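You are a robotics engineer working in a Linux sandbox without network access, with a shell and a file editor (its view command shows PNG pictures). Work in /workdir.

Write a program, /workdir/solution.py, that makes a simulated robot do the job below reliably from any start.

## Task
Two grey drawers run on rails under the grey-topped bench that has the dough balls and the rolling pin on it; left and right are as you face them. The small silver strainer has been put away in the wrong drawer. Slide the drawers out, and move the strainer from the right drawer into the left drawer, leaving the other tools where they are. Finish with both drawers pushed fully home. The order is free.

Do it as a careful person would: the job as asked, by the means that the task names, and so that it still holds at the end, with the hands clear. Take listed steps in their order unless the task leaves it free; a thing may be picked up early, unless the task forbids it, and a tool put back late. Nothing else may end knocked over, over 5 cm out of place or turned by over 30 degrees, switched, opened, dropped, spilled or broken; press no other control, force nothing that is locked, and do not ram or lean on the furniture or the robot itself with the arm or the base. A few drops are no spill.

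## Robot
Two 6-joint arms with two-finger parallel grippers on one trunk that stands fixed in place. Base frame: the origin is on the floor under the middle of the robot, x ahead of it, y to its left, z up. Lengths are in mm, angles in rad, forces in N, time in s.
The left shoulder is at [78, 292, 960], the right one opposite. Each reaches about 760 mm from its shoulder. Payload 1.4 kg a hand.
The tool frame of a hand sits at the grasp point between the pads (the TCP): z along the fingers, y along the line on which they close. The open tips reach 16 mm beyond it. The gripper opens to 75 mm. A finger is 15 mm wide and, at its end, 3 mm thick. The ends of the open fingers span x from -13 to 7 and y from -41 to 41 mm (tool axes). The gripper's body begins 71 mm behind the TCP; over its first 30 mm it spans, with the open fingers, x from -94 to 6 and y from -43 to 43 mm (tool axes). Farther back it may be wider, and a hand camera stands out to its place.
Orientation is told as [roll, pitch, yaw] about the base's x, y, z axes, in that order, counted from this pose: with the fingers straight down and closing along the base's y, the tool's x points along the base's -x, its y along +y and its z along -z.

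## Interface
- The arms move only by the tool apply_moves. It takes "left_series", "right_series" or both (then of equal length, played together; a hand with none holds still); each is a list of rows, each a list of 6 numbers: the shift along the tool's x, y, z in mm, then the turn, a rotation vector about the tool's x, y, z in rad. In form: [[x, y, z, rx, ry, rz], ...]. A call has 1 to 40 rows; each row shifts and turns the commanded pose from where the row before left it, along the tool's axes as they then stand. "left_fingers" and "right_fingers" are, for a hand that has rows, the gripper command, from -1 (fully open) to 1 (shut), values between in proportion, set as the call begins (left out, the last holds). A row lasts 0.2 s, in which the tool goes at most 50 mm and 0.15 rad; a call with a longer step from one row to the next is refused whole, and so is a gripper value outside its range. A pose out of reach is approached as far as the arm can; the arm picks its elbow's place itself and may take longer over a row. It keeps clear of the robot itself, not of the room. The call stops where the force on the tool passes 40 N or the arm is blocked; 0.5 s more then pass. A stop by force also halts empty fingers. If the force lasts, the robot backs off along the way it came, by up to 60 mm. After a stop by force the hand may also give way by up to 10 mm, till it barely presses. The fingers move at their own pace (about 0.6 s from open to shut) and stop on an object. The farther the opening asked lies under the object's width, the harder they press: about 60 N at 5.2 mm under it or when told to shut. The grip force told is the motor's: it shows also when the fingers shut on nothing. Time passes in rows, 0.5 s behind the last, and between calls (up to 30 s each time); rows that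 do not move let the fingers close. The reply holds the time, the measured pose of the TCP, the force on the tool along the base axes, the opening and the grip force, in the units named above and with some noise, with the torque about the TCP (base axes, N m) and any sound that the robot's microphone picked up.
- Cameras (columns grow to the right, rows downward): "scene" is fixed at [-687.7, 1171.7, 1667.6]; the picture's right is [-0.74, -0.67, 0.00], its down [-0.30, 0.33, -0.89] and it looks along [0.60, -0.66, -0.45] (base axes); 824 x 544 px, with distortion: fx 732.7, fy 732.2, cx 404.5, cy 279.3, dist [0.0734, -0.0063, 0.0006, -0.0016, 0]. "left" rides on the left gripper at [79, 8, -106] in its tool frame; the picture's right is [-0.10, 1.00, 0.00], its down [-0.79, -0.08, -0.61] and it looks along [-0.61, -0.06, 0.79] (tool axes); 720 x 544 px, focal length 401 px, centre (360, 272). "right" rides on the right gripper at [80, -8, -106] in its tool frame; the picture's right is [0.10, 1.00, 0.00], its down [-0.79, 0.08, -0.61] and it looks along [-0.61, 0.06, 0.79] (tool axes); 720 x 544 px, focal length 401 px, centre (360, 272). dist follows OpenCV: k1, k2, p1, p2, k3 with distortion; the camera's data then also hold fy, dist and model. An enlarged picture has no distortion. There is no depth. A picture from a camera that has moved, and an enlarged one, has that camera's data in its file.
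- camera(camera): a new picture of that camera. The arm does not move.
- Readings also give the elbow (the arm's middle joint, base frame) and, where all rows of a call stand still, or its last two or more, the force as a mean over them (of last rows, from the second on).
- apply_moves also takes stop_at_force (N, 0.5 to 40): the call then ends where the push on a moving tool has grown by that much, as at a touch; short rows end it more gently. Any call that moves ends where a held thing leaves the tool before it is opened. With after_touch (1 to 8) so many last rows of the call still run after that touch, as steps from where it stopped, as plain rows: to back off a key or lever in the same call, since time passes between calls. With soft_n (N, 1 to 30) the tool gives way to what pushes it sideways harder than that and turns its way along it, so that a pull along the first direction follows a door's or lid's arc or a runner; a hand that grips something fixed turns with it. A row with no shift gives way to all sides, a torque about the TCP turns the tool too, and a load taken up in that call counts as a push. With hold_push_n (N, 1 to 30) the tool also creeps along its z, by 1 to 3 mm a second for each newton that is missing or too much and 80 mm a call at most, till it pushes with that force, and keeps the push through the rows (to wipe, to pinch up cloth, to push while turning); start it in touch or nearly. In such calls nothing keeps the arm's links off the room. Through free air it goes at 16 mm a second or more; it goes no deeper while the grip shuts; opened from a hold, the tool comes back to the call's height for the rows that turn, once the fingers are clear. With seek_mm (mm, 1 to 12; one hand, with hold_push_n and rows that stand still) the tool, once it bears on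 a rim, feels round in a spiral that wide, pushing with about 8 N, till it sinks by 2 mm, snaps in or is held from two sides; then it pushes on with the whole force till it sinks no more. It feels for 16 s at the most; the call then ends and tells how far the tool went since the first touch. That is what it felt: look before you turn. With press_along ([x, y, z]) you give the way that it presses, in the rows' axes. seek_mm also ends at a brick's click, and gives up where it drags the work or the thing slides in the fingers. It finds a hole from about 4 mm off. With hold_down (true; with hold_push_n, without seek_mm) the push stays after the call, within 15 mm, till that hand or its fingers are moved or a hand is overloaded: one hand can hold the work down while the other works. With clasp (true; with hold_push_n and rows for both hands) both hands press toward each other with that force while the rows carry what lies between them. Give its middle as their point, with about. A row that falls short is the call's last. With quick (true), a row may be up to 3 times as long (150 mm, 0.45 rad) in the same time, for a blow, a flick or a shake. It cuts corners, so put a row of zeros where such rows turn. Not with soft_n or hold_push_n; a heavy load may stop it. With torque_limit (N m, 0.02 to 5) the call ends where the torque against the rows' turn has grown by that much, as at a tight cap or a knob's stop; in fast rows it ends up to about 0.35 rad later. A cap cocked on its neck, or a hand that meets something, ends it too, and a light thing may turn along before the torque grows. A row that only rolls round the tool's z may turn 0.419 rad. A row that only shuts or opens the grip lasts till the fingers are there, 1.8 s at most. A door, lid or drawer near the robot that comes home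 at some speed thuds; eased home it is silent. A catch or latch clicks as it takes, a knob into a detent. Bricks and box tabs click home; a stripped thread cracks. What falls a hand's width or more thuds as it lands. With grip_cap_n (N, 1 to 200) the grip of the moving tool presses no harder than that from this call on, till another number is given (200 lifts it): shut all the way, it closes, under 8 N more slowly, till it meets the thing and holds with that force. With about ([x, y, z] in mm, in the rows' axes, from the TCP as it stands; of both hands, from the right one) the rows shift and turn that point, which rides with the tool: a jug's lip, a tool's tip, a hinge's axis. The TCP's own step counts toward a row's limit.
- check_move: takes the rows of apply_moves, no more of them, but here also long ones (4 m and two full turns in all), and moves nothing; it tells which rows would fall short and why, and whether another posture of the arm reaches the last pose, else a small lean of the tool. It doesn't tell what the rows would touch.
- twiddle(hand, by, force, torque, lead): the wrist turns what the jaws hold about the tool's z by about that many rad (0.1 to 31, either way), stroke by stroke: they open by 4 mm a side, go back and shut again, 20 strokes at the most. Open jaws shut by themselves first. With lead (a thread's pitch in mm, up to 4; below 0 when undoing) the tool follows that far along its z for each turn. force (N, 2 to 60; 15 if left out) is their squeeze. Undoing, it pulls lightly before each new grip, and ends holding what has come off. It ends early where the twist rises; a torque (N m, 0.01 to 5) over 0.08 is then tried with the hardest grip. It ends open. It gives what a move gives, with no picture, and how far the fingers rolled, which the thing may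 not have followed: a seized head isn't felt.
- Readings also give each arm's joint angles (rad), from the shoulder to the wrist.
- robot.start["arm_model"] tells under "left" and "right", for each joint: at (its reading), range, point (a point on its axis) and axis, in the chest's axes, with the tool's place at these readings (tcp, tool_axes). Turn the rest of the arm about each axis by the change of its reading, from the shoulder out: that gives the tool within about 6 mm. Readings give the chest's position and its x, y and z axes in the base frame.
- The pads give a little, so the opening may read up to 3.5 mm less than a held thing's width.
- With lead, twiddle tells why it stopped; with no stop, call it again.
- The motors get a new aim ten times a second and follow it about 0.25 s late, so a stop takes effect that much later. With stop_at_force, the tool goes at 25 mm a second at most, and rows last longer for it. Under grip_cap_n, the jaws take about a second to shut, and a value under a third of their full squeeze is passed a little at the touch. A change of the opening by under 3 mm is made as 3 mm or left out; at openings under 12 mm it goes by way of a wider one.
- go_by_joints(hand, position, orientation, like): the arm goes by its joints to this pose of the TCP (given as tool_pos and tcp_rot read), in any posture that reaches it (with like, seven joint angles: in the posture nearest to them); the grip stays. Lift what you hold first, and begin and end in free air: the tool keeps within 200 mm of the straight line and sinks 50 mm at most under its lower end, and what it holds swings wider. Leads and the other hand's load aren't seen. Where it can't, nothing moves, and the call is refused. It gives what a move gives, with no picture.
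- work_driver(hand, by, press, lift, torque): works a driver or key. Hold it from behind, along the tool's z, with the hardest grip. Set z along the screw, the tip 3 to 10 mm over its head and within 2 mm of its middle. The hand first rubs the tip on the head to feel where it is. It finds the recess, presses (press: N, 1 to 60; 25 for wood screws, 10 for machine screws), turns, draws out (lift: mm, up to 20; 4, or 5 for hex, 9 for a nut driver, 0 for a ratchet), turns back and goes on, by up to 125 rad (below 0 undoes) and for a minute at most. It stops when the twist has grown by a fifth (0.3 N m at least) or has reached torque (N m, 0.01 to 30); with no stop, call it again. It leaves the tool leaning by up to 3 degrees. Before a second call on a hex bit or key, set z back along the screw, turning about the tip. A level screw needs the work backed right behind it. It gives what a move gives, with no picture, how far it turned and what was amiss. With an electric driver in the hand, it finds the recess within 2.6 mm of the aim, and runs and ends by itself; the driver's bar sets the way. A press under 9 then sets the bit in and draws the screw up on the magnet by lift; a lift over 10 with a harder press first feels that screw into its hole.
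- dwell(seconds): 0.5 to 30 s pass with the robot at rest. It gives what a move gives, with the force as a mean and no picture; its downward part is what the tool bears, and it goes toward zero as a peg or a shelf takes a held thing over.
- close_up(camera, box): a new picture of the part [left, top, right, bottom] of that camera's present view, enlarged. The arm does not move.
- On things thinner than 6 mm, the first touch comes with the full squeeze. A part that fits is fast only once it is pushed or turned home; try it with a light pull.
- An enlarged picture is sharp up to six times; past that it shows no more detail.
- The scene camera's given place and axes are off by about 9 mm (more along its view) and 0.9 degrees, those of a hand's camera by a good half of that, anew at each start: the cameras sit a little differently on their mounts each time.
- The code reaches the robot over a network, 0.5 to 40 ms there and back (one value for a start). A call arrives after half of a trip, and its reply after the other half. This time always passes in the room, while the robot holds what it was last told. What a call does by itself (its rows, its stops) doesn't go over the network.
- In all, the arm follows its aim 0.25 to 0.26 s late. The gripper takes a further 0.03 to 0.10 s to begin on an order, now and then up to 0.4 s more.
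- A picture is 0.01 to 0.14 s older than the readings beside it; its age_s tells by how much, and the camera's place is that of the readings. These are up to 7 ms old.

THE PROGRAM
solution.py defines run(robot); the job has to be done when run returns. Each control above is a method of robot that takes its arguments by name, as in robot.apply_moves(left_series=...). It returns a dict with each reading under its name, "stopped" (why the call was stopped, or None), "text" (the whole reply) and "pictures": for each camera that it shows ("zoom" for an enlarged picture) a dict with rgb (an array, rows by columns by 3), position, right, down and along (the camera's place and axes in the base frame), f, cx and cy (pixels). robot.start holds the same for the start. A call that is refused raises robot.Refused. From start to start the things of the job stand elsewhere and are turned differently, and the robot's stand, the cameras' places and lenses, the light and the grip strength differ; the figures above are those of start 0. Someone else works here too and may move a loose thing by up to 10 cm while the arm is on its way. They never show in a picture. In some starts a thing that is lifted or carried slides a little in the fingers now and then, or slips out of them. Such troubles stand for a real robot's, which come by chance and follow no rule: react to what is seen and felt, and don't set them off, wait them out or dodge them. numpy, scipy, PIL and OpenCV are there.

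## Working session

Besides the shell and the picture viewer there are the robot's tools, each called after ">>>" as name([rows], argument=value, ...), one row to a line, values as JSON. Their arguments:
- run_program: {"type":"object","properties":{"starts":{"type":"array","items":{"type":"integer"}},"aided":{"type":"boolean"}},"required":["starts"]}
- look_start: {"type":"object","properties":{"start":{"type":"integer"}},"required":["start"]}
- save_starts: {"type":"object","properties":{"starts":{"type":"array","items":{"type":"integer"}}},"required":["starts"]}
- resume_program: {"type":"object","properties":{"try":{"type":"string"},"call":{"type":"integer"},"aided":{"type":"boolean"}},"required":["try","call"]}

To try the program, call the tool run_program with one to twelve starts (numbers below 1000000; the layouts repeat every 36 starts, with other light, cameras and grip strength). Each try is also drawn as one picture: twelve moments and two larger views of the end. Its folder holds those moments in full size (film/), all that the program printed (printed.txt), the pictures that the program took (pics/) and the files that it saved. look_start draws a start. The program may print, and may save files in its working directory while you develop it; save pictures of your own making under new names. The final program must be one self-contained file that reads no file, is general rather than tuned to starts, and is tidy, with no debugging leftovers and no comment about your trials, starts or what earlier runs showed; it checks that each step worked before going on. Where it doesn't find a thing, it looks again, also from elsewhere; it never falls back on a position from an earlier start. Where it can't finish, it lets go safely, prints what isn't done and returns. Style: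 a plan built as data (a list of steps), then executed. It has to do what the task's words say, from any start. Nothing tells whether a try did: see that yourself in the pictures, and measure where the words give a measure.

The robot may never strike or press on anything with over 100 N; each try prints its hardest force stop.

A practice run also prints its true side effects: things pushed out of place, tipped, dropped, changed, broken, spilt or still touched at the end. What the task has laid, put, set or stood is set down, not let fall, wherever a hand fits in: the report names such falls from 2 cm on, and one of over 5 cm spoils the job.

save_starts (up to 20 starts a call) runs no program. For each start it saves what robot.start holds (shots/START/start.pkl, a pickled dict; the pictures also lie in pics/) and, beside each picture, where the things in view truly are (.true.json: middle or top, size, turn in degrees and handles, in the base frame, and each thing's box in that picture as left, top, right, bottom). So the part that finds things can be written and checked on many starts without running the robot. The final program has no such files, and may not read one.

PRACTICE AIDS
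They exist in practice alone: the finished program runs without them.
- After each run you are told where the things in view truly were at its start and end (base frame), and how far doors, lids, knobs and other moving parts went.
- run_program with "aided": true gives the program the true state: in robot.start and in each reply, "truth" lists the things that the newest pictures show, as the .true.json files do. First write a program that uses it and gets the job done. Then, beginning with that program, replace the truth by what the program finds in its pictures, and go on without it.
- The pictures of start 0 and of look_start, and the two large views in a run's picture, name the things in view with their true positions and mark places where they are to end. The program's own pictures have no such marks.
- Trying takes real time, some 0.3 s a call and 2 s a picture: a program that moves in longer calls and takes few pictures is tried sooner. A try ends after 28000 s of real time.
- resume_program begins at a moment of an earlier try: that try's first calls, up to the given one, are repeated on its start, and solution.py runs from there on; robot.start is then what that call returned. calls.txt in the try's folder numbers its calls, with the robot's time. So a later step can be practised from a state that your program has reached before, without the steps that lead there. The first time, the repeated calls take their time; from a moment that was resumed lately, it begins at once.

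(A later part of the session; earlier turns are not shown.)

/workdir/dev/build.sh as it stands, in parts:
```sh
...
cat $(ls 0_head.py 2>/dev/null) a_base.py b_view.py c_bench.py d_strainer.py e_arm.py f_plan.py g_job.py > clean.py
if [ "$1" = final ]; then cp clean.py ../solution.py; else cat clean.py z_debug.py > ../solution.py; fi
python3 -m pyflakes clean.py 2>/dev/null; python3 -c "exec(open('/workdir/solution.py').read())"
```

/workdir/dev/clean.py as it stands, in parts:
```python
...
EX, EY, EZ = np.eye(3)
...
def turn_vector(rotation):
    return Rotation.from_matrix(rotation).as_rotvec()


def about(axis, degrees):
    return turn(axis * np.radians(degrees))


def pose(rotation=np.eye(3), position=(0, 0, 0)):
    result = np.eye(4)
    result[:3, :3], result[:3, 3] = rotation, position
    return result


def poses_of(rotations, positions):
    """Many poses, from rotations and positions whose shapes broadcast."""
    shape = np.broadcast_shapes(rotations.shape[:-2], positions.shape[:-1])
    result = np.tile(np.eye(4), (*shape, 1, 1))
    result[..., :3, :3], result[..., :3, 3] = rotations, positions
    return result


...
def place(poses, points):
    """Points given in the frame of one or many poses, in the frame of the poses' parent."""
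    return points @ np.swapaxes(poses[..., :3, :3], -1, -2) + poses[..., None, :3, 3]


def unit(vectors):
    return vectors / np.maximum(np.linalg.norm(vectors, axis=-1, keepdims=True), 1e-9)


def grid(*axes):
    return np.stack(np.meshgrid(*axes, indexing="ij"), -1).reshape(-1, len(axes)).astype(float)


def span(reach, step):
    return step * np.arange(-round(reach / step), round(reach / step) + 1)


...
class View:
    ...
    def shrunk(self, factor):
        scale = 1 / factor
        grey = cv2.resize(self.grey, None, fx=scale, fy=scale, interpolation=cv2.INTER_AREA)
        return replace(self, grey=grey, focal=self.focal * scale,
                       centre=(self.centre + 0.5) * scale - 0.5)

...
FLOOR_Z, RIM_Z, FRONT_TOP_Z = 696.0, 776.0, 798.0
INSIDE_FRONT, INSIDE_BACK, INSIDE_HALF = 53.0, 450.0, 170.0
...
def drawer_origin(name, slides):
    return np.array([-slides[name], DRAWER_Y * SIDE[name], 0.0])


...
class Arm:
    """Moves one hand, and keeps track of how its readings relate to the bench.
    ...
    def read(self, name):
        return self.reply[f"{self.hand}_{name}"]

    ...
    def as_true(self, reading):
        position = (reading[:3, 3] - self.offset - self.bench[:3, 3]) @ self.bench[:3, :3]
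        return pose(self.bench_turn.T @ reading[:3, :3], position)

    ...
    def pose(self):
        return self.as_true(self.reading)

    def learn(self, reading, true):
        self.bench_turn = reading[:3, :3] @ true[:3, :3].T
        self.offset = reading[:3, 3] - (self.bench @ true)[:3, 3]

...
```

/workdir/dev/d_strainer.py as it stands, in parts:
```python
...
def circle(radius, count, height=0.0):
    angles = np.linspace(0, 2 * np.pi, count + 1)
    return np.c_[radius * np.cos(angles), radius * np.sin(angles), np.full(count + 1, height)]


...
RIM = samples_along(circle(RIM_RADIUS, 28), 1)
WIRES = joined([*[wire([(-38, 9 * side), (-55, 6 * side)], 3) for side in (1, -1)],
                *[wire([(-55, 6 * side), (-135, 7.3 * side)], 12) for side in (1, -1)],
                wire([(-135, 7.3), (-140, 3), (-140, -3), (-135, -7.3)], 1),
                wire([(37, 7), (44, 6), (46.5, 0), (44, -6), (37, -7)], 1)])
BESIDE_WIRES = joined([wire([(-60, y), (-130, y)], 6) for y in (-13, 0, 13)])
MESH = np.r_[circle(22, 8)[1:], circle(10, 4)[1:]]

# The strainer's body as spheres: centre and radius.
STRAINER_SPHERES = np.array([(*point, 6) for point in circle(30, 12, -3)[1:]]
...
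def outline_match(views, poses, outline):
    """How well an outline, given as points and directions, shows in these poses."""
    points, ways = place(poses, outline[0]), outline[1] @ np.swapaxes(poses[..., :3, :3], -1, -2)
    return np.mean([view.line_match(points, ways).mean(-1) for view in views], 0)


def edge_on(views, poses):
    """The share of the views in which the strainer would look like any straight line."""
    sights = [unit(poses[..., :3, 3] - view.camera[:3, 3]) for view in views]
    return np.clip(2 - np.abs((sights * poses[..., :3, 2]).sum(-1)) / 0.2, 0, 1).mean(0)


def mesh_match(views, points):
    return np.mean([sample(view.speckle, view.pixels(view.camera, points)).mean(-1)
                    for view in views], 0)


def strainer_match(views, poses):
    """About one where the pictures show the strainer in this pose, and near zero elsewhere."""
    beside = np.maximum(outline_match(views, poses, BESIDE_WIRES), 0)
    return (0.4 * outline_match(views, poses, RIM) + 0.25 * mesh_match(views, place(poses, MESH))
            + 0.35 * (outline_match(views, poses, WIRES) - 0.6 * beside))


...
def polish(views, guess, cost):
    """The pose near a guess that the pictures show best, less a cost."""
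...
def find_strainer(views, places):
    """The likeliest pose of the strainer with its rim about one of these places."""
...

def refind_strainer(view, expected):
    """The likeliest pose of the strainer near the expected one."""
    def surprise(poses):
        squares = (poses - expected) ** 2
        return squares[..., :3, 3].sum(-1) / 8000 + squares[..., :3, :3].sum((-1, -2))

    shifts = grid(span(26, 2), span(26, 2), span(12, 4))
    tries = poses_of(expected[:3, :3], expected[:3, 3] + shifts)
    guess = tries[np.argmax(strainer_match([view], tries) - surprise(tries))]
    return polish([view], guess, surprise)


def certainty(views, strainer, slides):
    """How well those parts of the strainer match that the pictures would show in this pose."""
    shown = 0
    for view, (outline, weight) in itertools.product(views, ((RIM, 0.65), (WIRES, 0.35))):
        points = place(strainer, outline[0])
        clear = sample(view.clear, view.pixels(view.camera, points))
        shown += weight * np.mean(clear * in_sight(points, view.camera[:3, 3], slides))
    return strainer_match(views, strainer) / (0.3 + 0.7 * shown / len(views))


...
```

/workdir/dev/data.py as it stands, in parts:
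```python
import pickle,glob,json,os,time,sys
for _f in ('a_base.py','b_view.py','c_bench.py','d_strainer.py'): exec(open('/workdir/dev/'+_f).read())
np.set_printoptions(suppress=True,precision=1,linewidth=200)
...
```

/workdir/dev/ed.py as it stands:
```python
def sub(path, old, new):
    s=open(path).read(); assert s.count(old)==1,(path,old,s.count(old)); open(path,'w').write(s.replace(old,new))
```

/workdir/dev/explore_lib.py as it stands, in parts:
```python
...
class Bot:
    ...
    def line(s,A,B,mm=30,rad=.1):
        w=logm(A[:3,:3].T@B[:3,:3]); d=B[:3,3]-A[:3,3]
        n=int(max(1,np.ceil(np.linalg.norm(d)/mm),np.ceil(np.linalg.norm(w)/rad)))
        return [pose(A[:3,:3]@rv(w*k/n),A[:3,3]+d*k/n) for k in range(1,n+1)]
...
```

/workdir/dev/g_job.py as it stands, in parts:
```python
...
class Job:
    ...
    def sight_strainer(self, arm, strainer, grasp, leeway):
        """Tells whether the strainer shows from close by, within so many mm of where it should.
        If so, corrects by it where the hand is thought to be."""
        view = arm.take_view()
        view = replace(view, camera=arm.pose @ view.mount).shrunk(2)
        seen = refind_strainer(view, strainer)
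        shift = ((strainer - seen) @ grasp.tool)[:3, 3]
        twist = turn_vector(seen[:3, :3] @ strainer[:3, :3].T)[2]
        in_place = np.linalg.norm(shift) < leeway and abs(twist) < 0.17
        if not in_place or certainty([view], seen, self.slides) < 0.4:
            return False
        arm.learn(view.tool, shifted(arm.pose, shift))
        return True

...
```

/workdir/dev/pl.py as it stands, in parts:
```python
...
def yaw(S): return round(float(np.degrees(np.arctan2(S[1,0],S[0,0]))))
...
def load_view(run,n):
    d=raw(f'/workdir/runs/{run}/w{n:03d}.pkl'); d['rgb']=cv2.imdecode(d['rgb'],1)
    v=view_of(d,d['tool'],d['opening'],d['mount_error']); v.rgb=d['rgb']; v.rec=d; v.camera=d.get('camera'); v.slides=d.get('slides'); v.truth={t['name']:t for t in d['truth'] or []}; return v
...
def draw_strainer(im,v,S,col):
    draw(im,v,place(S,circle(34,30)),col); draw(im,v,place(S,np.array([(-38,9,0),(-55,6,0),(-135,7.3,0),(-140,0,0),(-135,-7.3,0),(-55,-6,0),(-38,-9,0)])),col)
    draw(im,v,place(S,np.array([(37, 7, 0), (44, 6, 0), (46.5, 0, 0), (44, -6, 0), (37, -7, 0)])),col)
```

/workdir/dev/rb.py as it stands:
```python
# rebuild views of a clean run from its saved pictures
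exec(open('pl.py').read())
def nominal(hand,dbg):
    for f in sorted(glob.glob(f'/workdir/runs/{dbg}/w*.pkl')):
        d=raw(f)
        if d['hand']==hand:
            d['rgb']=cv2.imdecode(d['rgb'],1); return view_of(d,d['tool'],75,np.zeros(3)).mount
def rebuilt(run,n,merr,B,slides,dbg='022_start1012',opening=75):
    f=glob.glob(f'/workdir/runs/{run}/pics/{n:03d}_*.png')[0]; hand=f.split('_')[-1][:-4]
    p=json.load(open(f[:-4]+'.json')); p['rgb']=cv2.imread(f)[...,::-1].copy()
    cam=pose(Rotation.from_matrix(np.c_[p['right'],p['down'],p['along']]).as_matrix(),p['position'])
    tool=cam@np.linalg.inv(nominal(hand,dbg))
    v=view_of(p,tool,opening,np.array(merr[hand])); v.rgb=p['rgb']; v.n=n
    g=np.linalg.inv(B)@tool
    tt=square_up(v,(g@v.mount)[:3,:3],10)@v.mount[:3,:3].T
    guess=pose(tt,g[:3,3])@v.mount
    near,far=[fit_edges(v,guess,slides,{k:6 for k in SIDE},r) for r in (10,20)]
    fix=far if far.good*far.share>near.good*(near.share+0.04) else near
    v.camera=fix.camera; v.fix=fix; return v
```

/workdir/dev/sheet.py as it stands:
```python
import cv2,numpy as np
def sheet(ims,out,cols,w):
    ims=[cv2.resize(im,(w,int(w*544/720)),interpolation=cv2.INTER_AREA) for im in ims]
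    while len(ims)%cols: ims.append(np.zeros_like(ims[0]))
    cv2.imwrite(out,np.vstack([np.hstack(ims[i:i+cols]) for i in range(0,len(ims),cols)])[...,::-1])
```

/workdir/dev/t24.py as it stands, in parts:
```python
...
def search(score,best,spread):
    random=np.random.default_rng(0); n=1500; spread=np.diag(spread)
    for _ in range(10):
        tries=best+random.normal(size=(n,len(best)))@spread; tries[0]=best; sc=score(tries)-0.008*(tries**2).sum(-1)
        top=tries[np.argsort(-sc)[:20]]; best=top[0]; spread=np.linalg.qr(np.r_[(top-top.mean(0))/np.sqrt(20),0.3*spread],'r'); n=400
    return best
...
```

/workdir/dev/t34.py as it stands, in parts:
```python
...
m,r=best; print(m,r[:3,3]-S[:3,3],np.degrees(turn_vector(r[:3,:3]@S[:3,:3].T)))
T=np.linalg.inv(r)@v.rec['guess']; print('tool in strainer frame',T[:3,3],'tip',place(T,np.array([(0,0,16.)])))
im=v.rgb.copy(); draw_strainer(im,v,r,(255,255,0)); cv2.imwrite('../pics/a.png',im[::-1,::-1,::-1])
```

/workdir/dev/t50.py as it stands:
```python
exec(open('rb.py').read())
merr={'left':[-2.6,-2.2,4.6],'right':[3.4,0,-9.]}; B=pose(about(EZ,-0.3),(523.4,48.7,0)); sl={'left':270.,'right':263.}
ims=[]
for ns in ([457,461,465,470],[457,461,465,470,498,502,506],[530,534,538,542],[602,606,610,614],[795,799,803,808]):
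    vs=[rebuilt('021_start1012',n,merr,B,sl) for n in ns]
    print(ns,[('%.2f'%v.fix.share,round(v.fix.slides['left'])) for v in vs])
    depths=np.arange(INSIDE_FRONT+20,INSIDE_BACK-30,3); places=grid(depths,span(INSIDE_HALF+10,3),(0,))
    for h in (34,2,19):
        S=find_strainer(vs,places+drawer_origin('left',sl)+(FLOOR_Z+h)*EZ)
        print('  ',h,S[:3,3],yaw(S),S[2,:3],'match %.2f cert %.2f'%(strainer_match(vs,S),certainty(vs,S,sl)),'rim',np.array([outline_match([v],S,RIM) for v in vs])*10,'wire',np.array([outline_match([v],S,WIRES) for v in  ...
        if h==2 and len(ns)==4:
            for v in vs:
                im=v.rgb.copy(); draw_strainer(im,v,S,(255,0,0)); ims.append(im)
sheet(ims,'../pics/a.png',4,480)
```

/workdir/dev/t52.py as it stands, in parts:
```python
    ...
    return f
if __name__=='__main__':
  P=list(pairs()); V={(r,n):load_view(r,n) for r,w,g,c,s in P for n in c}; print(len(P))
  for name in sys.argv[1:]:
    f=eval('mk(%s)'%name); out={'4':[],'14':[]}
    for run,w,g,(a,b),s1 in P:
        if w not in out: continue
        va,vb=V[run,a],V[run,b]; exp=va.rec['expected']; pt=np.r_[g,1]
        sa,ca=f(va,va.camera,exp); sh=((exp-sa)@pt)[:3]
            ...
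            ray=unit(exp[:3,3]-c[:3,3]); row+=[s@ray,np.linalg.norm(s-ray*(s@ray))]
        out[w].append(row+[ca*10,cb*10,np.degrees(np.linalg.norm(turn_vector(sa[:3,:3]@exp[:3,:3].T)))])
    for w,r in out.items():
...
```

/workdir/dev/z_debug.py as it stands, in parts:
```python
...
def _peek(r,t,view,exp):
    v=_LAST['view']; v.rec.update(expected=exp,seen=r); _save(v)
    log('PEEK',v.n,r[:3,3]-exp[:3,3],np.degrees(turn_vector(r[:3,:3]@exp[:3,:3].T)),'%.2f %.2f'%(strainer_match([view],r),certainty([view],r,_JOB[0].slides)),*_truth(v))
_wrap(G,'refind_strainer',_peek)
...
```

View /workdir/pics/a.png

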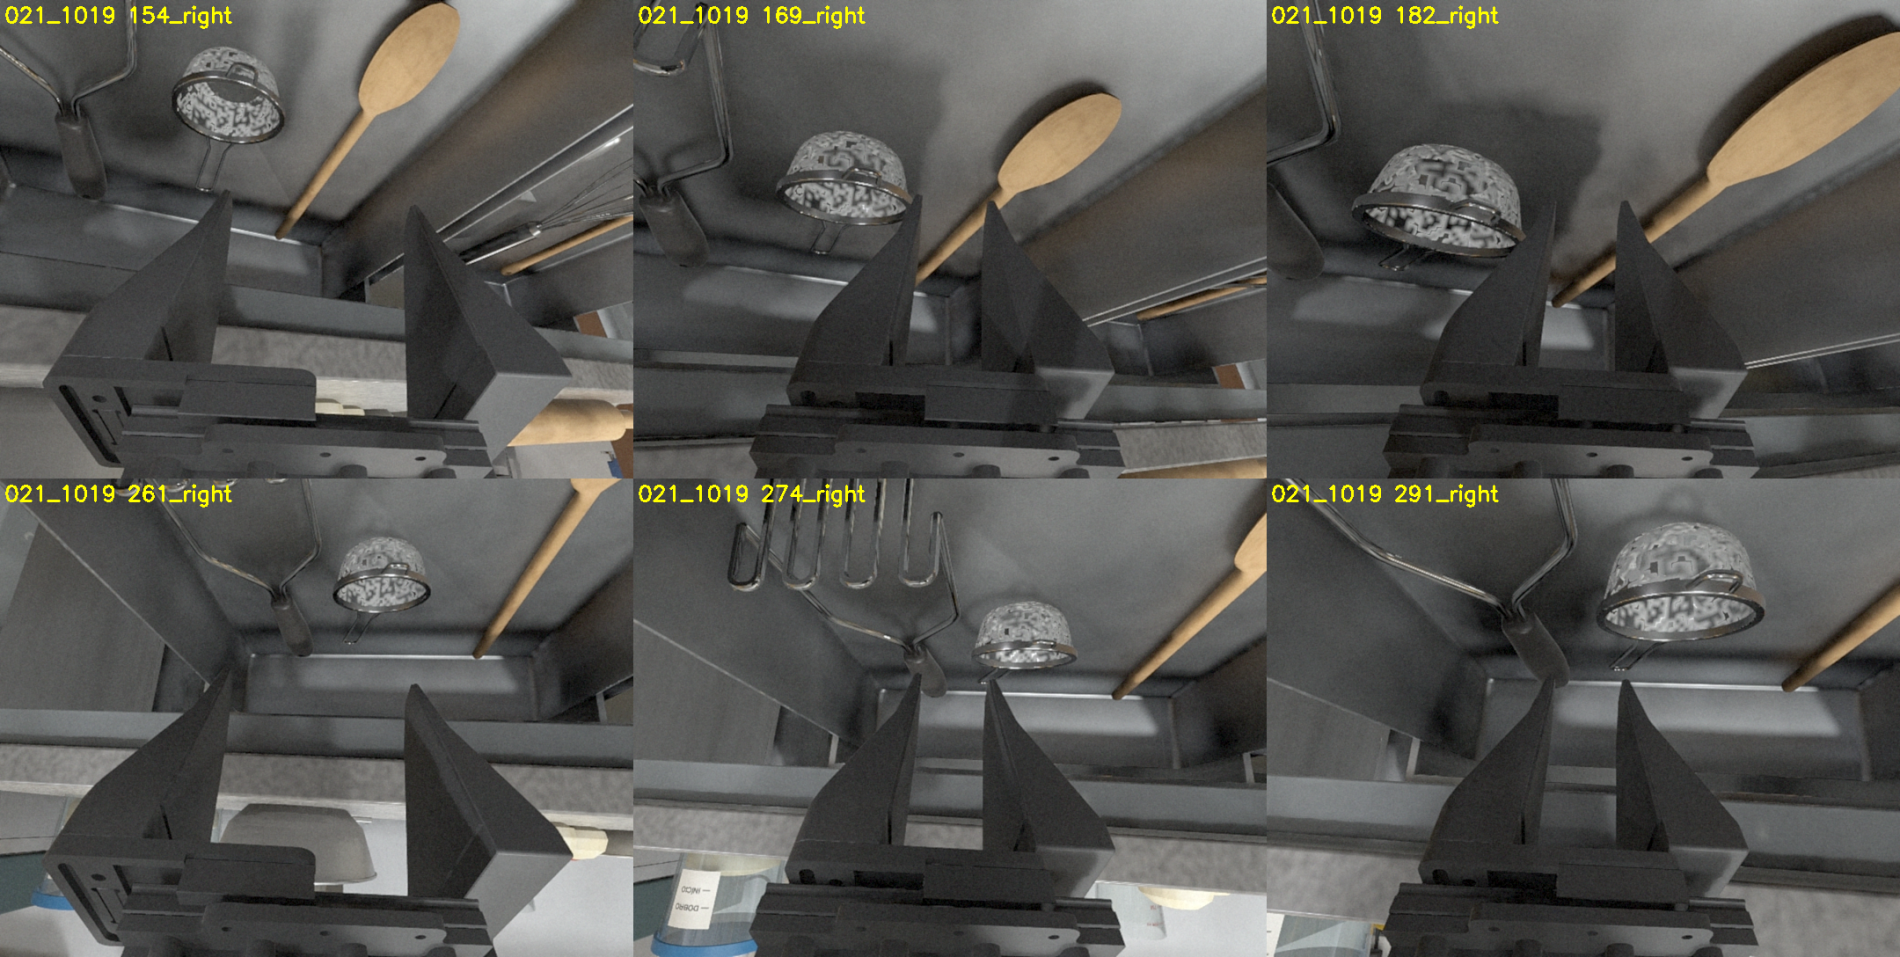

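```bash
cd /workdir/dev; grep "MOUNT\|BENCH" ../runs/022_start1019/log.txt; ls ../runs/021_start1011/pics | grep png | tr '\n' ' '; cat > t53.py <<'E'
exec(open('rb.py').read())
import re
def info(dbg):
    L=open(f'/workdir/runs/{dbg}/log.txt').read()
    m=[np.array(x.split(),float) for x in re.findall(r'MOUNT \[([^\]]*)\]',L)]
    b=re.search(r'BENCH \[([^\]]*)\] \[([^\]]*)\]',L); return dict(left=m[0],right=m[1]),pose(about(EZ,float(b[2].split()[2])),np.array(b[1].split(),float))
def refind2(view,expected,kw=3,kd=2500,ke=0.3):
    sight=unit(expected[:3,3]-view.camera[:3,3])
    def surprise(poses):
        change=poses-expected; shift=change[...,:3,3]
        flat=np.clip(1.5-np.abs((unit(poses[...,:3,3]-view.camera[:3,3])*poses[...,:3,2]).sum(-1))/0.1,0,1)
        return (shift**2).sum(-1)/8000+(shift@sight)**2/kd+kw*(change[...,:3,:3]**2).sum((-1,-2))+ke*flat
    shifts=grid(span(26,2),span(26,2),span(12,4)); tries=poses_of(expected[:3,:3],expected[:3,3]+shifts)
    return polish([view],tries[np.argmax(strainer_match([view],tries)-surprise(tries))],surprise)
ims=[]
def show(v,S,sl,label):
    im=(255*(v.rgb/255.)**0.75).astype(np.uint8); draw_strainer(im,v,S,(255,255,0)); h=v.shrunk(2)
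    for f,col in((refind_strainer,(255,0,0)),(lambda a,b:refind2(a,b,ke=0),(0,0,255)),(refind2,(0,255,0))):
        s=f(h,S); draw_strainer(im,v,s,col); print(label,col,s[:3,3]-S[:3,3],np.degrees(turn_vector(s[:3,:3]@S[:3,:3].T)),'cert %.2f'%certainty([h],s,sl),'sin %.2f'%abs(unit(s[:3,3]-v.camera[:3,3])@s[:3,2]))
    cv2.putText(im,label,(5,25),0,0.8,(0,255,255),2); ims.append(im)
merr,B=info('022_start1019'); sl={'left':307.,'right':309.}
for survey,look,peeks in(([131,135,140,144],154,[169,182]),([238,243,247,252],261,[274,291])):
    vs=[rebuilt('021_start1019',n,merr,B,sl,'022_start1019') for n in survey]
    places=grid(np.arange(INSIDE_FRONT+20,INSIDE_BACK-30,3),span(INSIDE_HALF+10,3),(0,))
    S=find_strainer(vs,places+drawer_origin('right',sl)+(FLOOR_Z+34)*EZ); print('survey',S[:3,3],yaw(S),certainty(vs,S,sl))
    lv=rebuilt('021_start1019',look,merr,B,sl,'022_start1019'); arm=Arm(R,'right'); arm.bench=B; arm.learn(lv.tool,lv.camera@np.linalg.inv(lv.mount)); print('offset',arm.offset,lv.fix.share)
    for n in peeks:
        v=rebuilt('021_start1019',n,merr,B,sl,'022_start1019',27); v.camera=arm.as_true(v.tool)@v.mount; print('tool in strainer',(np.linalg.inv(S)@arm.as_true(v.tool))[:3,3], arm.as_true(v.tool)[:3,3]-S[:3,3]); show(v,S,sl,'1019 %d'%n)
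for n in (25,36):
    v=load_view('022_start1011',n); show(v,v.rec['expected'],v.slides,'1011 %d'%n)
sheet(ims,'../pics/a.png',3,640)
E
OMP_NUM_THREADS=1 python3 t53.py
```

```text
MOUNT [ 4.1  1.1 -1.5]
MOUNT [ 1.5 -1.5 -3.4]
BENCH [623.4  -1.6  -0. ] [ 0.   0.  -0.4]
000_left.png 000_right.png 000_scene.png 005_left.png 008_left.png 013_right.png 016_right.png 019_left.png 022_right.png 033_right.png 061_right.png 067_right.png 096_right.png 106_left.png 133_left.png 139_left.png 168_left.png 174_left.png 178_left.png 182_left.png 187_left.png 196_right.png 201_right.png 205_right.png 209_right.png 217_left.png 222_left.png 232_left.png 262_left.png 266_left.png 270_left.png 274_left.png 282_right.png 286_right.png 291_right.png 295_right.png 303_left.png 307_left.png 318_left.png 335_left.png 476_left.png 480_left.png 485_left.png 489_left.png 494_left.png 519_left.png 525_left.png 568_left.png 577_right.png 605_right.png 611_right.png 652_right.png survey [ -70.6 -179.8  729.9] -179 0.6756828474555819
offset [ 2.4 -0.2 -0.3] 0.7068965517241379
tool in strainer [ 71.1 -33.4  28.4] [-63.5  32.2  43.7]
1019 169 (255, 0, 0) [-1.3  0.7 -1.1] [-3.2 -3.1 -1.1] cert 0.56 sin 0.38
1019 169 (0, 0, 255) [-0.9  0.7 -1.2] [-1.8 -2.6 -1. ] cert 0.55 sin 0.38
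1019 169 (0, 255, 0) [-0.9  0.7 -1.2] [-1.8 -2.6 -1. ] cert 0.55 sin 0.38
tool in strainer [  9.9 -30.7   9.2] [-8.3 30.6 11. ]
1019 182 (255, 0, 0) [ 2.8 -9.8 -4. ] [-0.1  2.4 -1.7] cert 0.38 sin 0.32
1019 182 (0, 0, 255) [ 0.8 -9.6 -2.9] [-0.8  2.3 -1.7] cert 0.38 sin 0.32
1019 182 (0, 255, 0) [ 0.8 -9.6 -2.9] [-0.8  2.3 -1.7] cert 0.38 sin 0.32
survey [ -35.4 -196.7  730.4] 170 0.6445641908799085
offset [ 1.1 -4.5 -5.7] 0.8487394957983193
tool in strainer [101.8  48.5  49.4] [-93.8 -32.2  72.9]
1019 274 (255, 0, 0) [ 3.9 -0.9  1. ] [-1.2 -2.2 -2.8] cert 0.52 sin 0.26
1019 274 (0, 0, 255) [1.6 0.2 2.7] [-0.8 -2.  -3.3] cert 0.54 sin 0.25
1019 274 (0, 255, 0) [1.6 0.2 2.7] [-0.8 -2.  -3.3] cert 0.54 sin 0.25
tool in strainer [16.3 32.5 49.5] [ -9.3 -30.8  52.3]
1019 291 (255, 0, 0) [-3.9  2.7  8.6] [-0.5  0.9 -0.7] cert 0.61 sin 0.29
1019 291 (0, 0, 255) [1.  3.1 5.8] [-0.5  0.5 -1. ] cert 0.60 sin 0.30
1019 291 (0, 255, 0) [1.  3.1 5.8] [-0.5  0.5 -1. ] cert 0.60 sin 0.30
1011 25 (255, 0, 0) [ 6.3 -8.7  9.1] [-0.8  9.8 -1. ] cert 0.76 sin 0.00
1011 25 (0, 0, 255) [ 7.5 -9.3 13.6] [0.2 7.1 0.1] cert 0.64 sin 0.03
1011 25 (0, 255, 0) [  8.2 -13.5  13.3] [0.5 0.3 1.4] cert 0.46 sin 0.15
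1011 36 (255, 0, 0) [-1.9 -2.2  2.8] [1.2 0.4 0.8] cert 0.52 sin 0.22
1011 36 (0, 0, 255) [-0.6 -2.7  2.1] [0.9 0.4 0.8] cert 0.52 sin 0.22
1011 36 (0, 255, 0) [-0.6 -2.7  2.1] [0.9 0.4 0.8] cert 0.52 sin 0.22
```

View /workdir/pics/a.png

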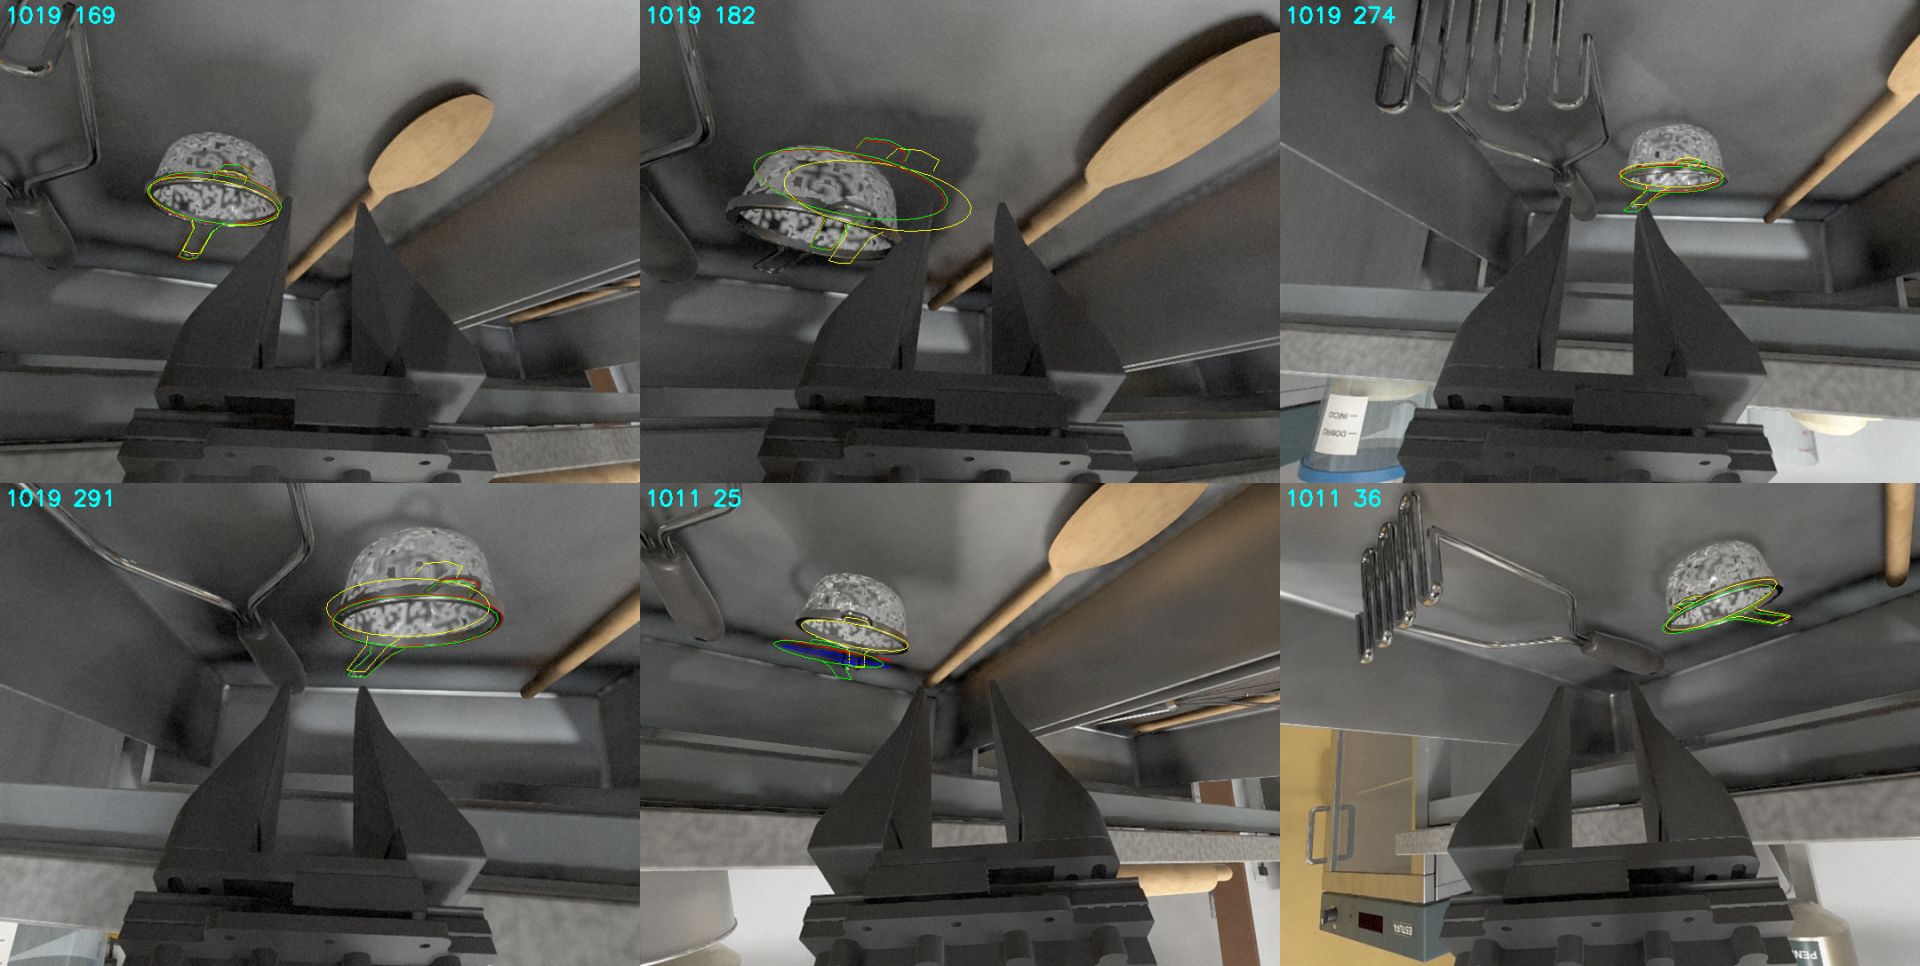

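```bash
cd /workdir/dev; PYTHONPATH=. python3 - <<'E'
from ed import sub
sub('d_strainer.py','''MESH = np.r_[circle(22, 8)[1:], circle(10, 4)[1:]]
''','''MESH = np.r_[circle(22, 8)[1:], circle(10, 4)[1:]]
BOWL = np.r_[circle(22, 8, -6)[1:], circle(14, 6, -20)[1:]]
''')
sub('d_strainer.py','0.25 * mesh_match(views, place(poses, MESH))\n            + 0.35','0.25 * mesh_match(views, place(poses, BOWL))\n            + 0.35')
sub('d_strainer.py','''    """The likeliest pose of the strainer near the expected one."""
    def surprise(poses):
        squares = (poses - expected) ** 2
        return squares[..., :3, 3].sum(-1) / 8000 + squares[..., :3, :3].sum((-1, -2))
''','''    """The likeliest pose of the strainer near the expected one. One picture tells little about
    its distance, and seen edge on it would fit any straight line."""
    sight = unit(expected[:3, 3] - view.camera[:3, 3])

    def surprise(poses):
        shift, turned = (poses - expected)[..., :3, 3], (poses - expected)[..., :3, :3]
        return ((shift ** 2).sum(-1) / 8000 + (shift @ sight) ** 2 / 2500
                + 3 * (turned ** 2).sum((-1, -2)) + 0.3 * edge_on([view], poses, 0.08))
''')
sub('d_strainer.py','''def edge_on(views, poses):
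    """The share of the views in which the strainer would look like any straight line."""
    sights = [unit(poses[..., :3, 3] - view.camera[:3, 3]) for view in views]
    return np.clip(2 - np.abs((sights * poses[..., :3, 2]).sum(-1)) / 0.2, 0, 1).mean(0)''','''def edge_on(views, poses, angle=0.2):
    """The share of the views that look along the strainer's rim, to within about this angle."""
    sights = [unit(poses[..., :3, 3] - view.camera[:3, 3]) for view in views]
    return np.clip(2 - np.abs((sights * poses[..., :3, 2]).sum(-1)) / angle, 0, 1).mean(0)''')
E
cat 0_head.py a_base.py b_view.py c_bench.py d_strainer.py e_arm.py f_plan.py g_job.py > clean.py
cat >> t52.py <<'E'
E
sed -i "s/    f=eval('mk(%s)'%name);/    f=cur if name=='cur' else eval('mk(%s)'%name);/" t52.py
sed -i "s/^if __name__=='__main__':/def cur(v,cam,exp):\n    view=replace(v,camera=cam).shrunk(2); s=refind_strainer(view,exp); return s,certainty([view],s,v.slides)\nif __name__=='__main__':/" t52.py
export OMP_NUM_THREADS=1; (python3 t52.py cur; python3 t50.py | cut -c1-200) > o1.txt & python3 t53.py | grep "(255, 0, 0)\|survey" ; wait; cat o1.txt
```

```text
survey [ -70.7 -179.7  729.9] -179 0.6758579349981131
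1019 169 (255, 0, 0) [-0.9  0.6 -0.5] [-1.1 -2.8 -1.3] cert 0.54 sin 0.38
1019 182 (255, 0, 0) [  9.1 -10.3  12.2] [ 0.2  3.5 -3.4] cert 0.47 sin 0.18
survey [ -35.4 -196.7  730.5] 170 0.6481164042058601
1019 274 (255, 0, 0) [ 1.7 -1.1  2.2] [-0.6 -1.6 -1.7] cert 0.52 sin 0.24
1019 291 (255, 0, 0) [3.8 3.7 4.9] [-1.3  1.4 -0.8] cert 0.61 sin 0.28
1011 25 (255, 0, 0) [  7.6 -13.8  12.3] [0.9 0.1 1.3] cert 0.47 sin 0.16
1011 36 (255, 0, 0) [-0.3 -2.6  2.1] [0.9 0.2 0.9] cert 0.52 sin 0.23
47
cur                                           4 22 mean [0.6 4.4 1.6 2.5 6.1 6.6 1.6] sd [1.3 3.6 1.9 2. ] max [ 3.4 16.   4.6  8.3  4.9] mincert [5.  5.5]
cur                                           14 24 mean [ 0.2  3.3 -1.2  3.4  6.3  6.6  1.4] sd [1.2 1.9 1.5 3.5] max [ 3.7  7.8  4.9 18.6  2.8] mincert [4.8 4.8]
[457, 461, 465, 470] [('0.85', 269), ('0.83', 270), ('0.91', 269), ('0.91', 269)]
   34 [-173.6   60.6  728.9] -79 [0.2 0.  1. ] match 0.42 cert 0.51 rim [5.3 2.5 2.  4.7] wire [ 7.1  6.6 -0.1  7.1] mesh [6.9 6.6 1.1 5.7]
   2 [-164.9   60.   698.2] -75 [ 0. -0. -1.] match 0.51 cert 0.61 rim [6.5 5.8 2.8 4.7] wire [7.5 7.9 0.4 8. ] mesh [6.4 6.8 2.  5.6]
   19 [-166.7   60.9  711.8] -171 [ 0.1 -0.4 -0.9] match 0.42 cert 0.48 rim [6.6 7.2 3.4 6.2] wire [3.5 3.  5.2 3.5] mesh [6.5 6.5 2.  6.4]
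[457, 461, 465, 470, 498, 502, 506] [('0.85', 269), ('0.83', 270), ('0.91', 269), ('0.91', 269), ('0.89', 263), ('0.92', 270), ('0.91', 270)]
   34 [ 41.5  83.2 730.3] -132 [0.2 0.  1. ] match 0.26 cert 0.28 rim [4.  4.2 2.8 3.1 4.5 3.5 4.6] wire [ 1.2  1.4  0.9 -1.   0.7  0.6  0.5] mesh [4.9 4.7 2.8 4.9 3.4 3.3 4.6]
   2 [-164.4   59.8  697.6] -75 [ 0. -0. -1.] match 0.37 cert 0.53 rim [6.5 5.6 2.9 4.8 6.3 0.  0. ] wire [7.5 7.8 0.3 7.9 4.2 0.  0. ] mesh [6.3 6.8 2.1 5.6 5.3 0.  0. ]
   19 [-166.7   58.2  708.7] -146 [ 0.1 -0.3 -0.9] match 0.34 cert 0.44 rim [6.8 7.3 3.2 5.6 7.  0.  0. ] wire [0.6 3.9 2.9 0.3 3.9 2.  0.1] mesh [6.6 6.8 1.6 6.3 5.9 0.  0. ]
[530, 534, 538, 542] [('0.86', 270), ('0.84', 270), ('0.92', 270), ('0.86', 269)]
   34 [-173.6   60.3  728.3] -79 [ 0.2 -0.   1. ] match 0.44 cert 0.53 rim [5.1 2.7 2.1 5. ] wire [ 7.   6.6 -0.2  8. ] mesh [6.7 6.8 1.1 6.7]
   2 [-165.4   55.6  699.6] -76 [ 0. -0. -1.] match 0.53 cert 0.64 rim [6.  6.  2.7 5.6] wire [7.9 7.9 0.7 8.4] mesh [6.6 6.8 1.2 6.5]
   19 [-165.1   57.6  710.9] -75 [ 0.1  0.4 -0.9] match 0.44 cert 0.51 rim [4.1 4.4 2.4 5.5] wire [ 6.1  7.  -0.3  7.2] mesh [5.9 6.9 2.1 6.3]
[602, 606, 610, 614] [('0.88', 270), ('0.81', 270), ('0.90', 270), ('0.84', 270)]
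   34 [-170.9   57.1  729.4] 143 [ 0.2 -0.   1. ] match 0.32 cert 0.42 rim [4.4 3.2 2.1 5.1] wire [ 1.   1.4  1.2 -0.4] mesh [5.9 6.9 1.5 6.7]
   2 [-164.7   57.6  698.8] -75 [ 0. -0. -1.] match 0.53 cert 0.63 rim [6.  5.4 2.4 5.7] wire [8.1 8.3 0.7 8.6] mesh [6.3 7.  1.3 6.2]
   19 [-165.9   57.4  706.8] -146 [ 0.1 -0.3 -1. ] match 0.45 cert 0.50 rim [6.4 7.3 2.9 6.1] wire [ 2.1  4.1  3.2 -0.6] mesh [6.4 6.9 1.7 7.3]
[795, 799, 803, 808] [('0.83', 269), ('0.78', 270), ('0.95', 270), ('0.83', 270)]
   34 [-151.8  246.7  728.4] 169 [ 0.2 -0.   1. ] match 0.41 cert 0.45 rim [4.9 4.4 2.6 2.3] wire [4.9 5.1 6.2 4.8] mesh [8.  8.5 2.  5.9]
   2 [-146.   250.6  698.5] 168 [ 0.  0. -1.] match 0.54 cert 0.59 rim [6.2 5.7 2.5 4. ] wire [7.2 6.9 6.7 8.3] mesh [7.5 7.6 2.2 6.5]
   19 [-150.   248.9  702. ] 168 [ 0. -0. -1.] match 0.53 cert 0.58 rim [5.3 6.2 2.1 4.7] wire [7.1 6.  6.1 8.9] mesh [7.8 8.  2.1 6.9]
```

```bash
cd /workdir/dev; cat > t54.py <<'E'
exec(open('pl.py').read())
v=load_view('022_start1011',25); S=v.rec['expected']; ims=[]
for shr in (2,1.5,1):
    h=v.shrunk(shr); W=refind_strainer(h,S); T=polish([h],S,lambda p:((p-S)[...,:3,3]**2).sum(-1)/200+3*((p-S)[...,:3,:3]**2).sum((-1,-2)))
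    for n,P in(('exp',S),('near',T),('found',W)):
        print(shr,n,P[:3,3]-S[:3,3],'match %.2f rim %.2f wires %.2f beside %.2f bowl %.2f'%(strainer_match([h],P),outline_match([h],P,RIM),outline_match([h],P,WIRES),outline_match([h],P,BESIDE_WIRES),mesh_match([h],place(P,BOWL))))
    if shr!=1.5:
      for m in (h.grey/255,h.speckle,np.hypot(*h.grain)):
        im=cv2.resize(np.repeat((255*m.clip(0,1)).astype(np.uint8)[...,None],3,2),(720,544)); draw_strainer(im,v,S,(255,255,0)); draw_strainer(im,v,W,(255,0,0)); ims.append(im[40:312,80:440])
sheet(ims,'../pics/a.png',3,640)
E
OMP_NUM_THREADS=1 python3 t54.py
```

```text
2 exp [0. 0. 0.] match 0.24 rim 0.52 wires -0.42 beside -0.45 bowl 0.71
2 near [-0.   0.7  0.4] match 0.47 rim 0.70 wires 0.04 beside -0.55 bowl 0.70
2 found [  7.6 -13.8  12.3] match 0.47 rim 0.64 wires 0.22 beside 0.00 bowl 0.57
1.5 exp [0. 0. 0.] match 0.26 rim 0.53 wires -0.40 beside -0.26 bowl 0.74
1.5 near [-0.   0.4  0.5] match 0.54 rim 0.73 wires 0.18 beside -0.55 bowl 0.75
1.5 found [ 0.8 -4.6  0.3] match 0.51 rim 0.72 wires 0.14 beside -0.61 bowl 0.70
1 exp [0. 0. 0.] match 0.30 rim 0.60 wires -0.33 beside -0.06 bowl 0.69
1 near [ 0.1 -0.2  0.2] match 0.63 rim 0.77 wires 0.43 beside -0.54 bowl 0.70
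1 found [ 0.2 -0.3  0.2] match 0.63 rim 0.77 wires 0.43 beside -0.54 bowl 0.70
```

View /workdir/pics/a.png

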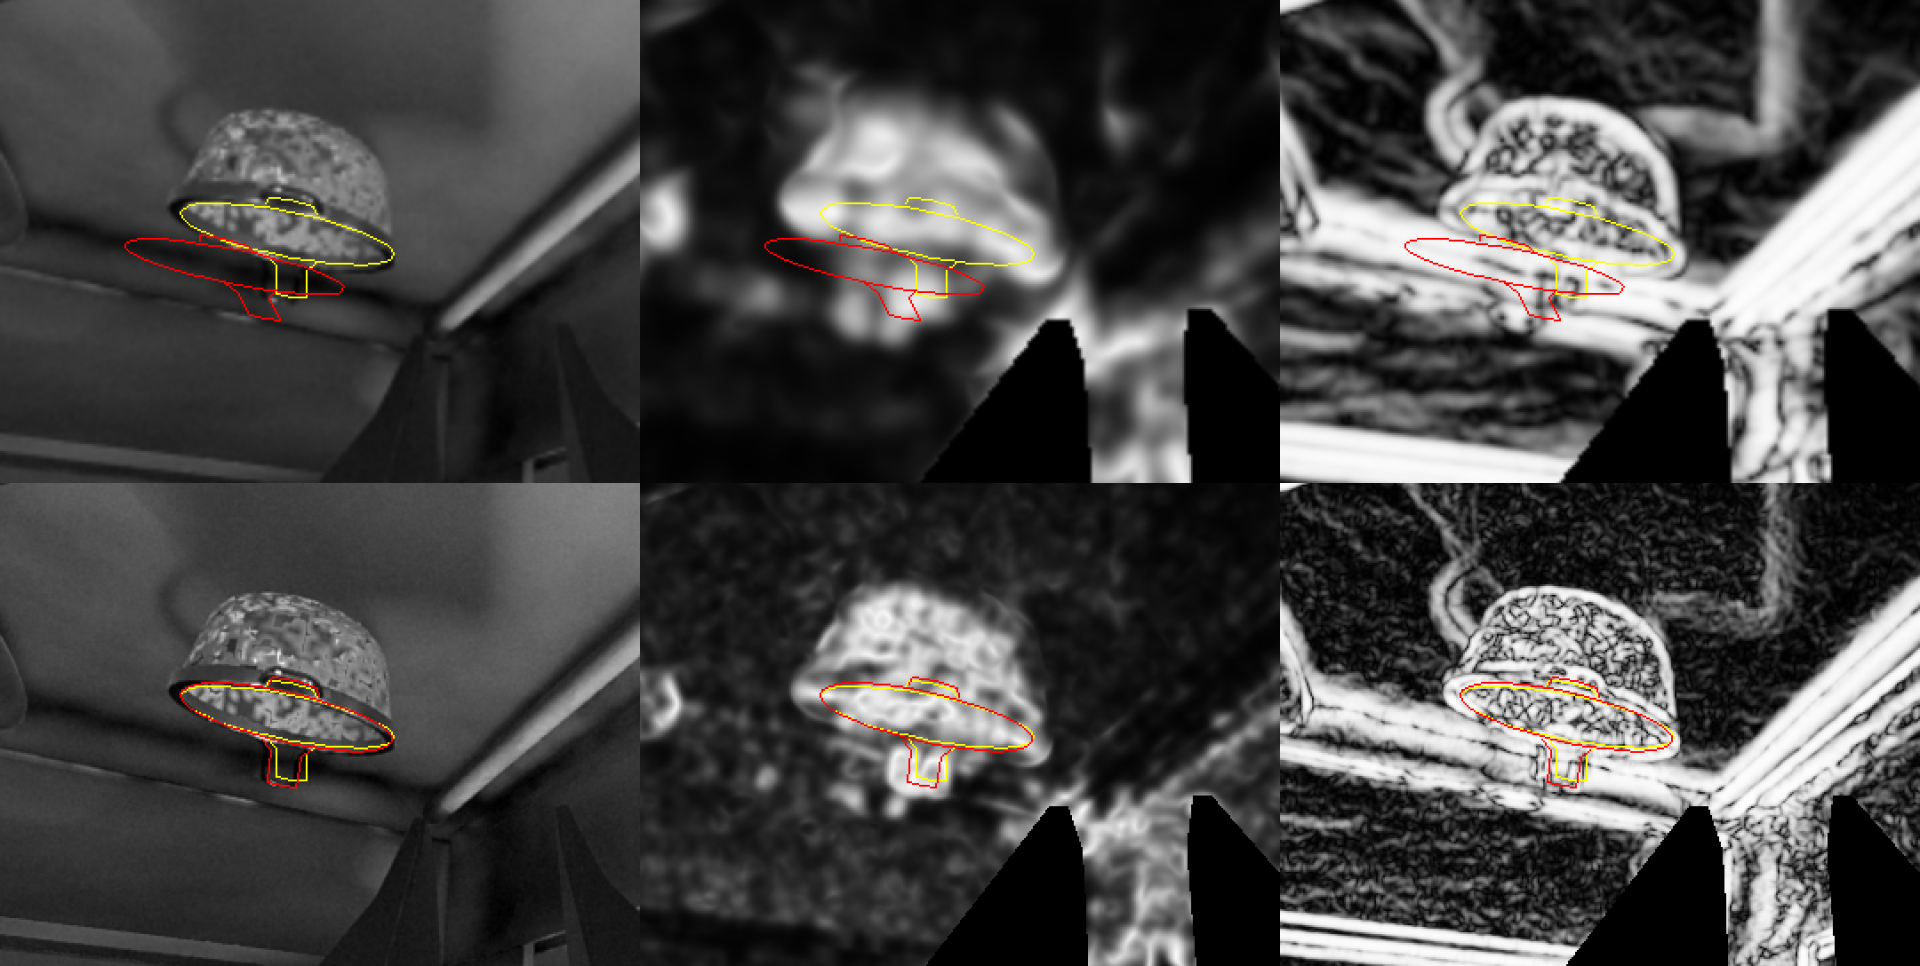

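```bash
cd /workdir/dev; PYTHONPATH=. python3 - <<'E'
from ed import sub
s=open('d_strainer.py').read()
a=s.index('def refind_strainer'); b=s.index('def certainty')
s=s[:a]+'''def refind_strainer(views, expected):
    """The likeliest pose of the strainer near the expected one, in views from one place. These
    tell little about its distance, and seen edge on it would fit any straight line."""
    sight = unit(expected[:3, 3] - views[0].camera[:3, 3])

    def surprise(poses):
        shift, turned = (poses - expected)[..., :3, 3], (poses - expected)[..., :3, :3]
        return ((shift ** 2).sum(-1) / 8000 + (shift @ sight) ** 2 / 2500
                + 3 * (turned ** 2).sum((-1, -2)) + 0.3 * edge_on(views, poses, 0.08))

    shifts = grid(span(26, 2), span(26, 2), span(16, 4))
    tries = poses_of(expected[:3, :3], expected[:3, 3] + shifts)
    guesses = [tries[np.argmax(strainer_match([view], tries) - surprise(tries))] for view in views]
    found = [polish(views, guess, surprise) for guess in (expected, *guesses)]
    return max(found, key=lambda result: strainer_match(views, result) - surprise(result))


'''+s[b:]
open('d_strainer.py','w').write(s)
sub('g_job.py','''        view = replace(view, camera=arm.pose @ view.mount).shrunk(2)
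        seen = refind_strainer(view, strainer)''','''        view = replace(view, camera=arm.pose @ view.mount)
        scales = [view, view.shrunk(2)]
        seen = refind_strainer(scales, strainer)''')
sub('g_job.py','certainty([view], seen, self.slides)','certainty(scales, seen, self.slides)')
sub('z_debug.py',"(strainer_match([view],r),certainty([view],r,_JOB[0].slides))","(strainer_match(view,r),certainty(view,r,_JOB[0].slides))")
sub('t52.py',"view=replace(v,camera=cam).shrunk(2); s=refind_strainer(view,exp); return s,certainty([view],s,v.slides)","view=replace(v,camera=cam); view=[view,view.shrunk(2)]; s=refind_strainer(view,exp); return s,certainty(view,s,v.slides)")
sub('t52.py',"        out[w].append(","        if max(abs(row[2]),row[3])>7 or min(ca,cb)<0.48: print('   ',run,a,b,w,np.array(row),ca.round(2),cb.round(2))\n        out[w].append(")
sub('t53.py',"for f,col in((refind_strainer,(255,0,0)),(lambda a,b:refind2(a,b,ke=0),(0,0,255)),(refind2,(0,255,0))):","for f,col in((lambda a,b:refind_strainer([v,a],b),(255,0,0)),):")
sub('t53.py',"certainty([h],s,sl)","certainty([v,h],s,sl)")
E
cat 0_head.py a_base.py b_view.py c_bench.py d_strainer.py e_arm.py f_plan.py g_job.py > clean.py
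export OMP_NUM_THREADS=1; python3 t52.py cur > o1.txt & python3 t53.py | grep "(255, 0, 0)\|survey" ; wait; cat o1.txt
```

```text
survey [ -70.7 -179.7  729.9] -179 0.6758579349981131
1019 169 (255, 0, 0) [ 2.3 -1.2  1. ] [-1.1 -0.4  0.7] cert 0.57 sin 0.33
1019 182 (255, 0, 0) [ 10.9 -14.   11.9] [-1.5  2.8 -1.6] cert 0.45 sin 0.19
survey [ -35.4 -196.7  730.5] 170 0.6481164042058601
1019 274 (255, 0, 0) [1.2 0.6 3.2] [-0.4 -1.3 -2.8] cert 0.57 sin 0.24
1019 291 (255, 0, 0) [2.5 3.2 5.4] [-0.4  1.3 -0.6] cert 0.63 sin 0.29
1011 25 (255, 0, 0) [-1.1  0.2  1.2] [ 1.3 -2.2 -2.3] cert 0.53 sin 0.25
1011 36 (255, 0, 0) [ 0.3 -1.4  2.7] [1.5 0.2 0.7] cert 0.56 sin 0.22
47
    022_start1012 25 26 14 [ 0.3  2.9 -0.3 19. ] 0.7 0.47
cur                                           4 22 mean [-0.3  4.5  0.4  2.5  6.5  6.8  1.9] sd [1.5 3.6 1.8 1.5] max [ 3.7 15.9  3.2  6.9  5.1] mincert [5.1 6. ]
cur                                           14 24 mean [-0.   3.3 -1.2  3.3  6.9  6.9  1.6] sd [1.6 1.8 1.4 3.6] max [ 3.6  7.4  4.4 19.   3. ] mincert [5.  4.7]
```

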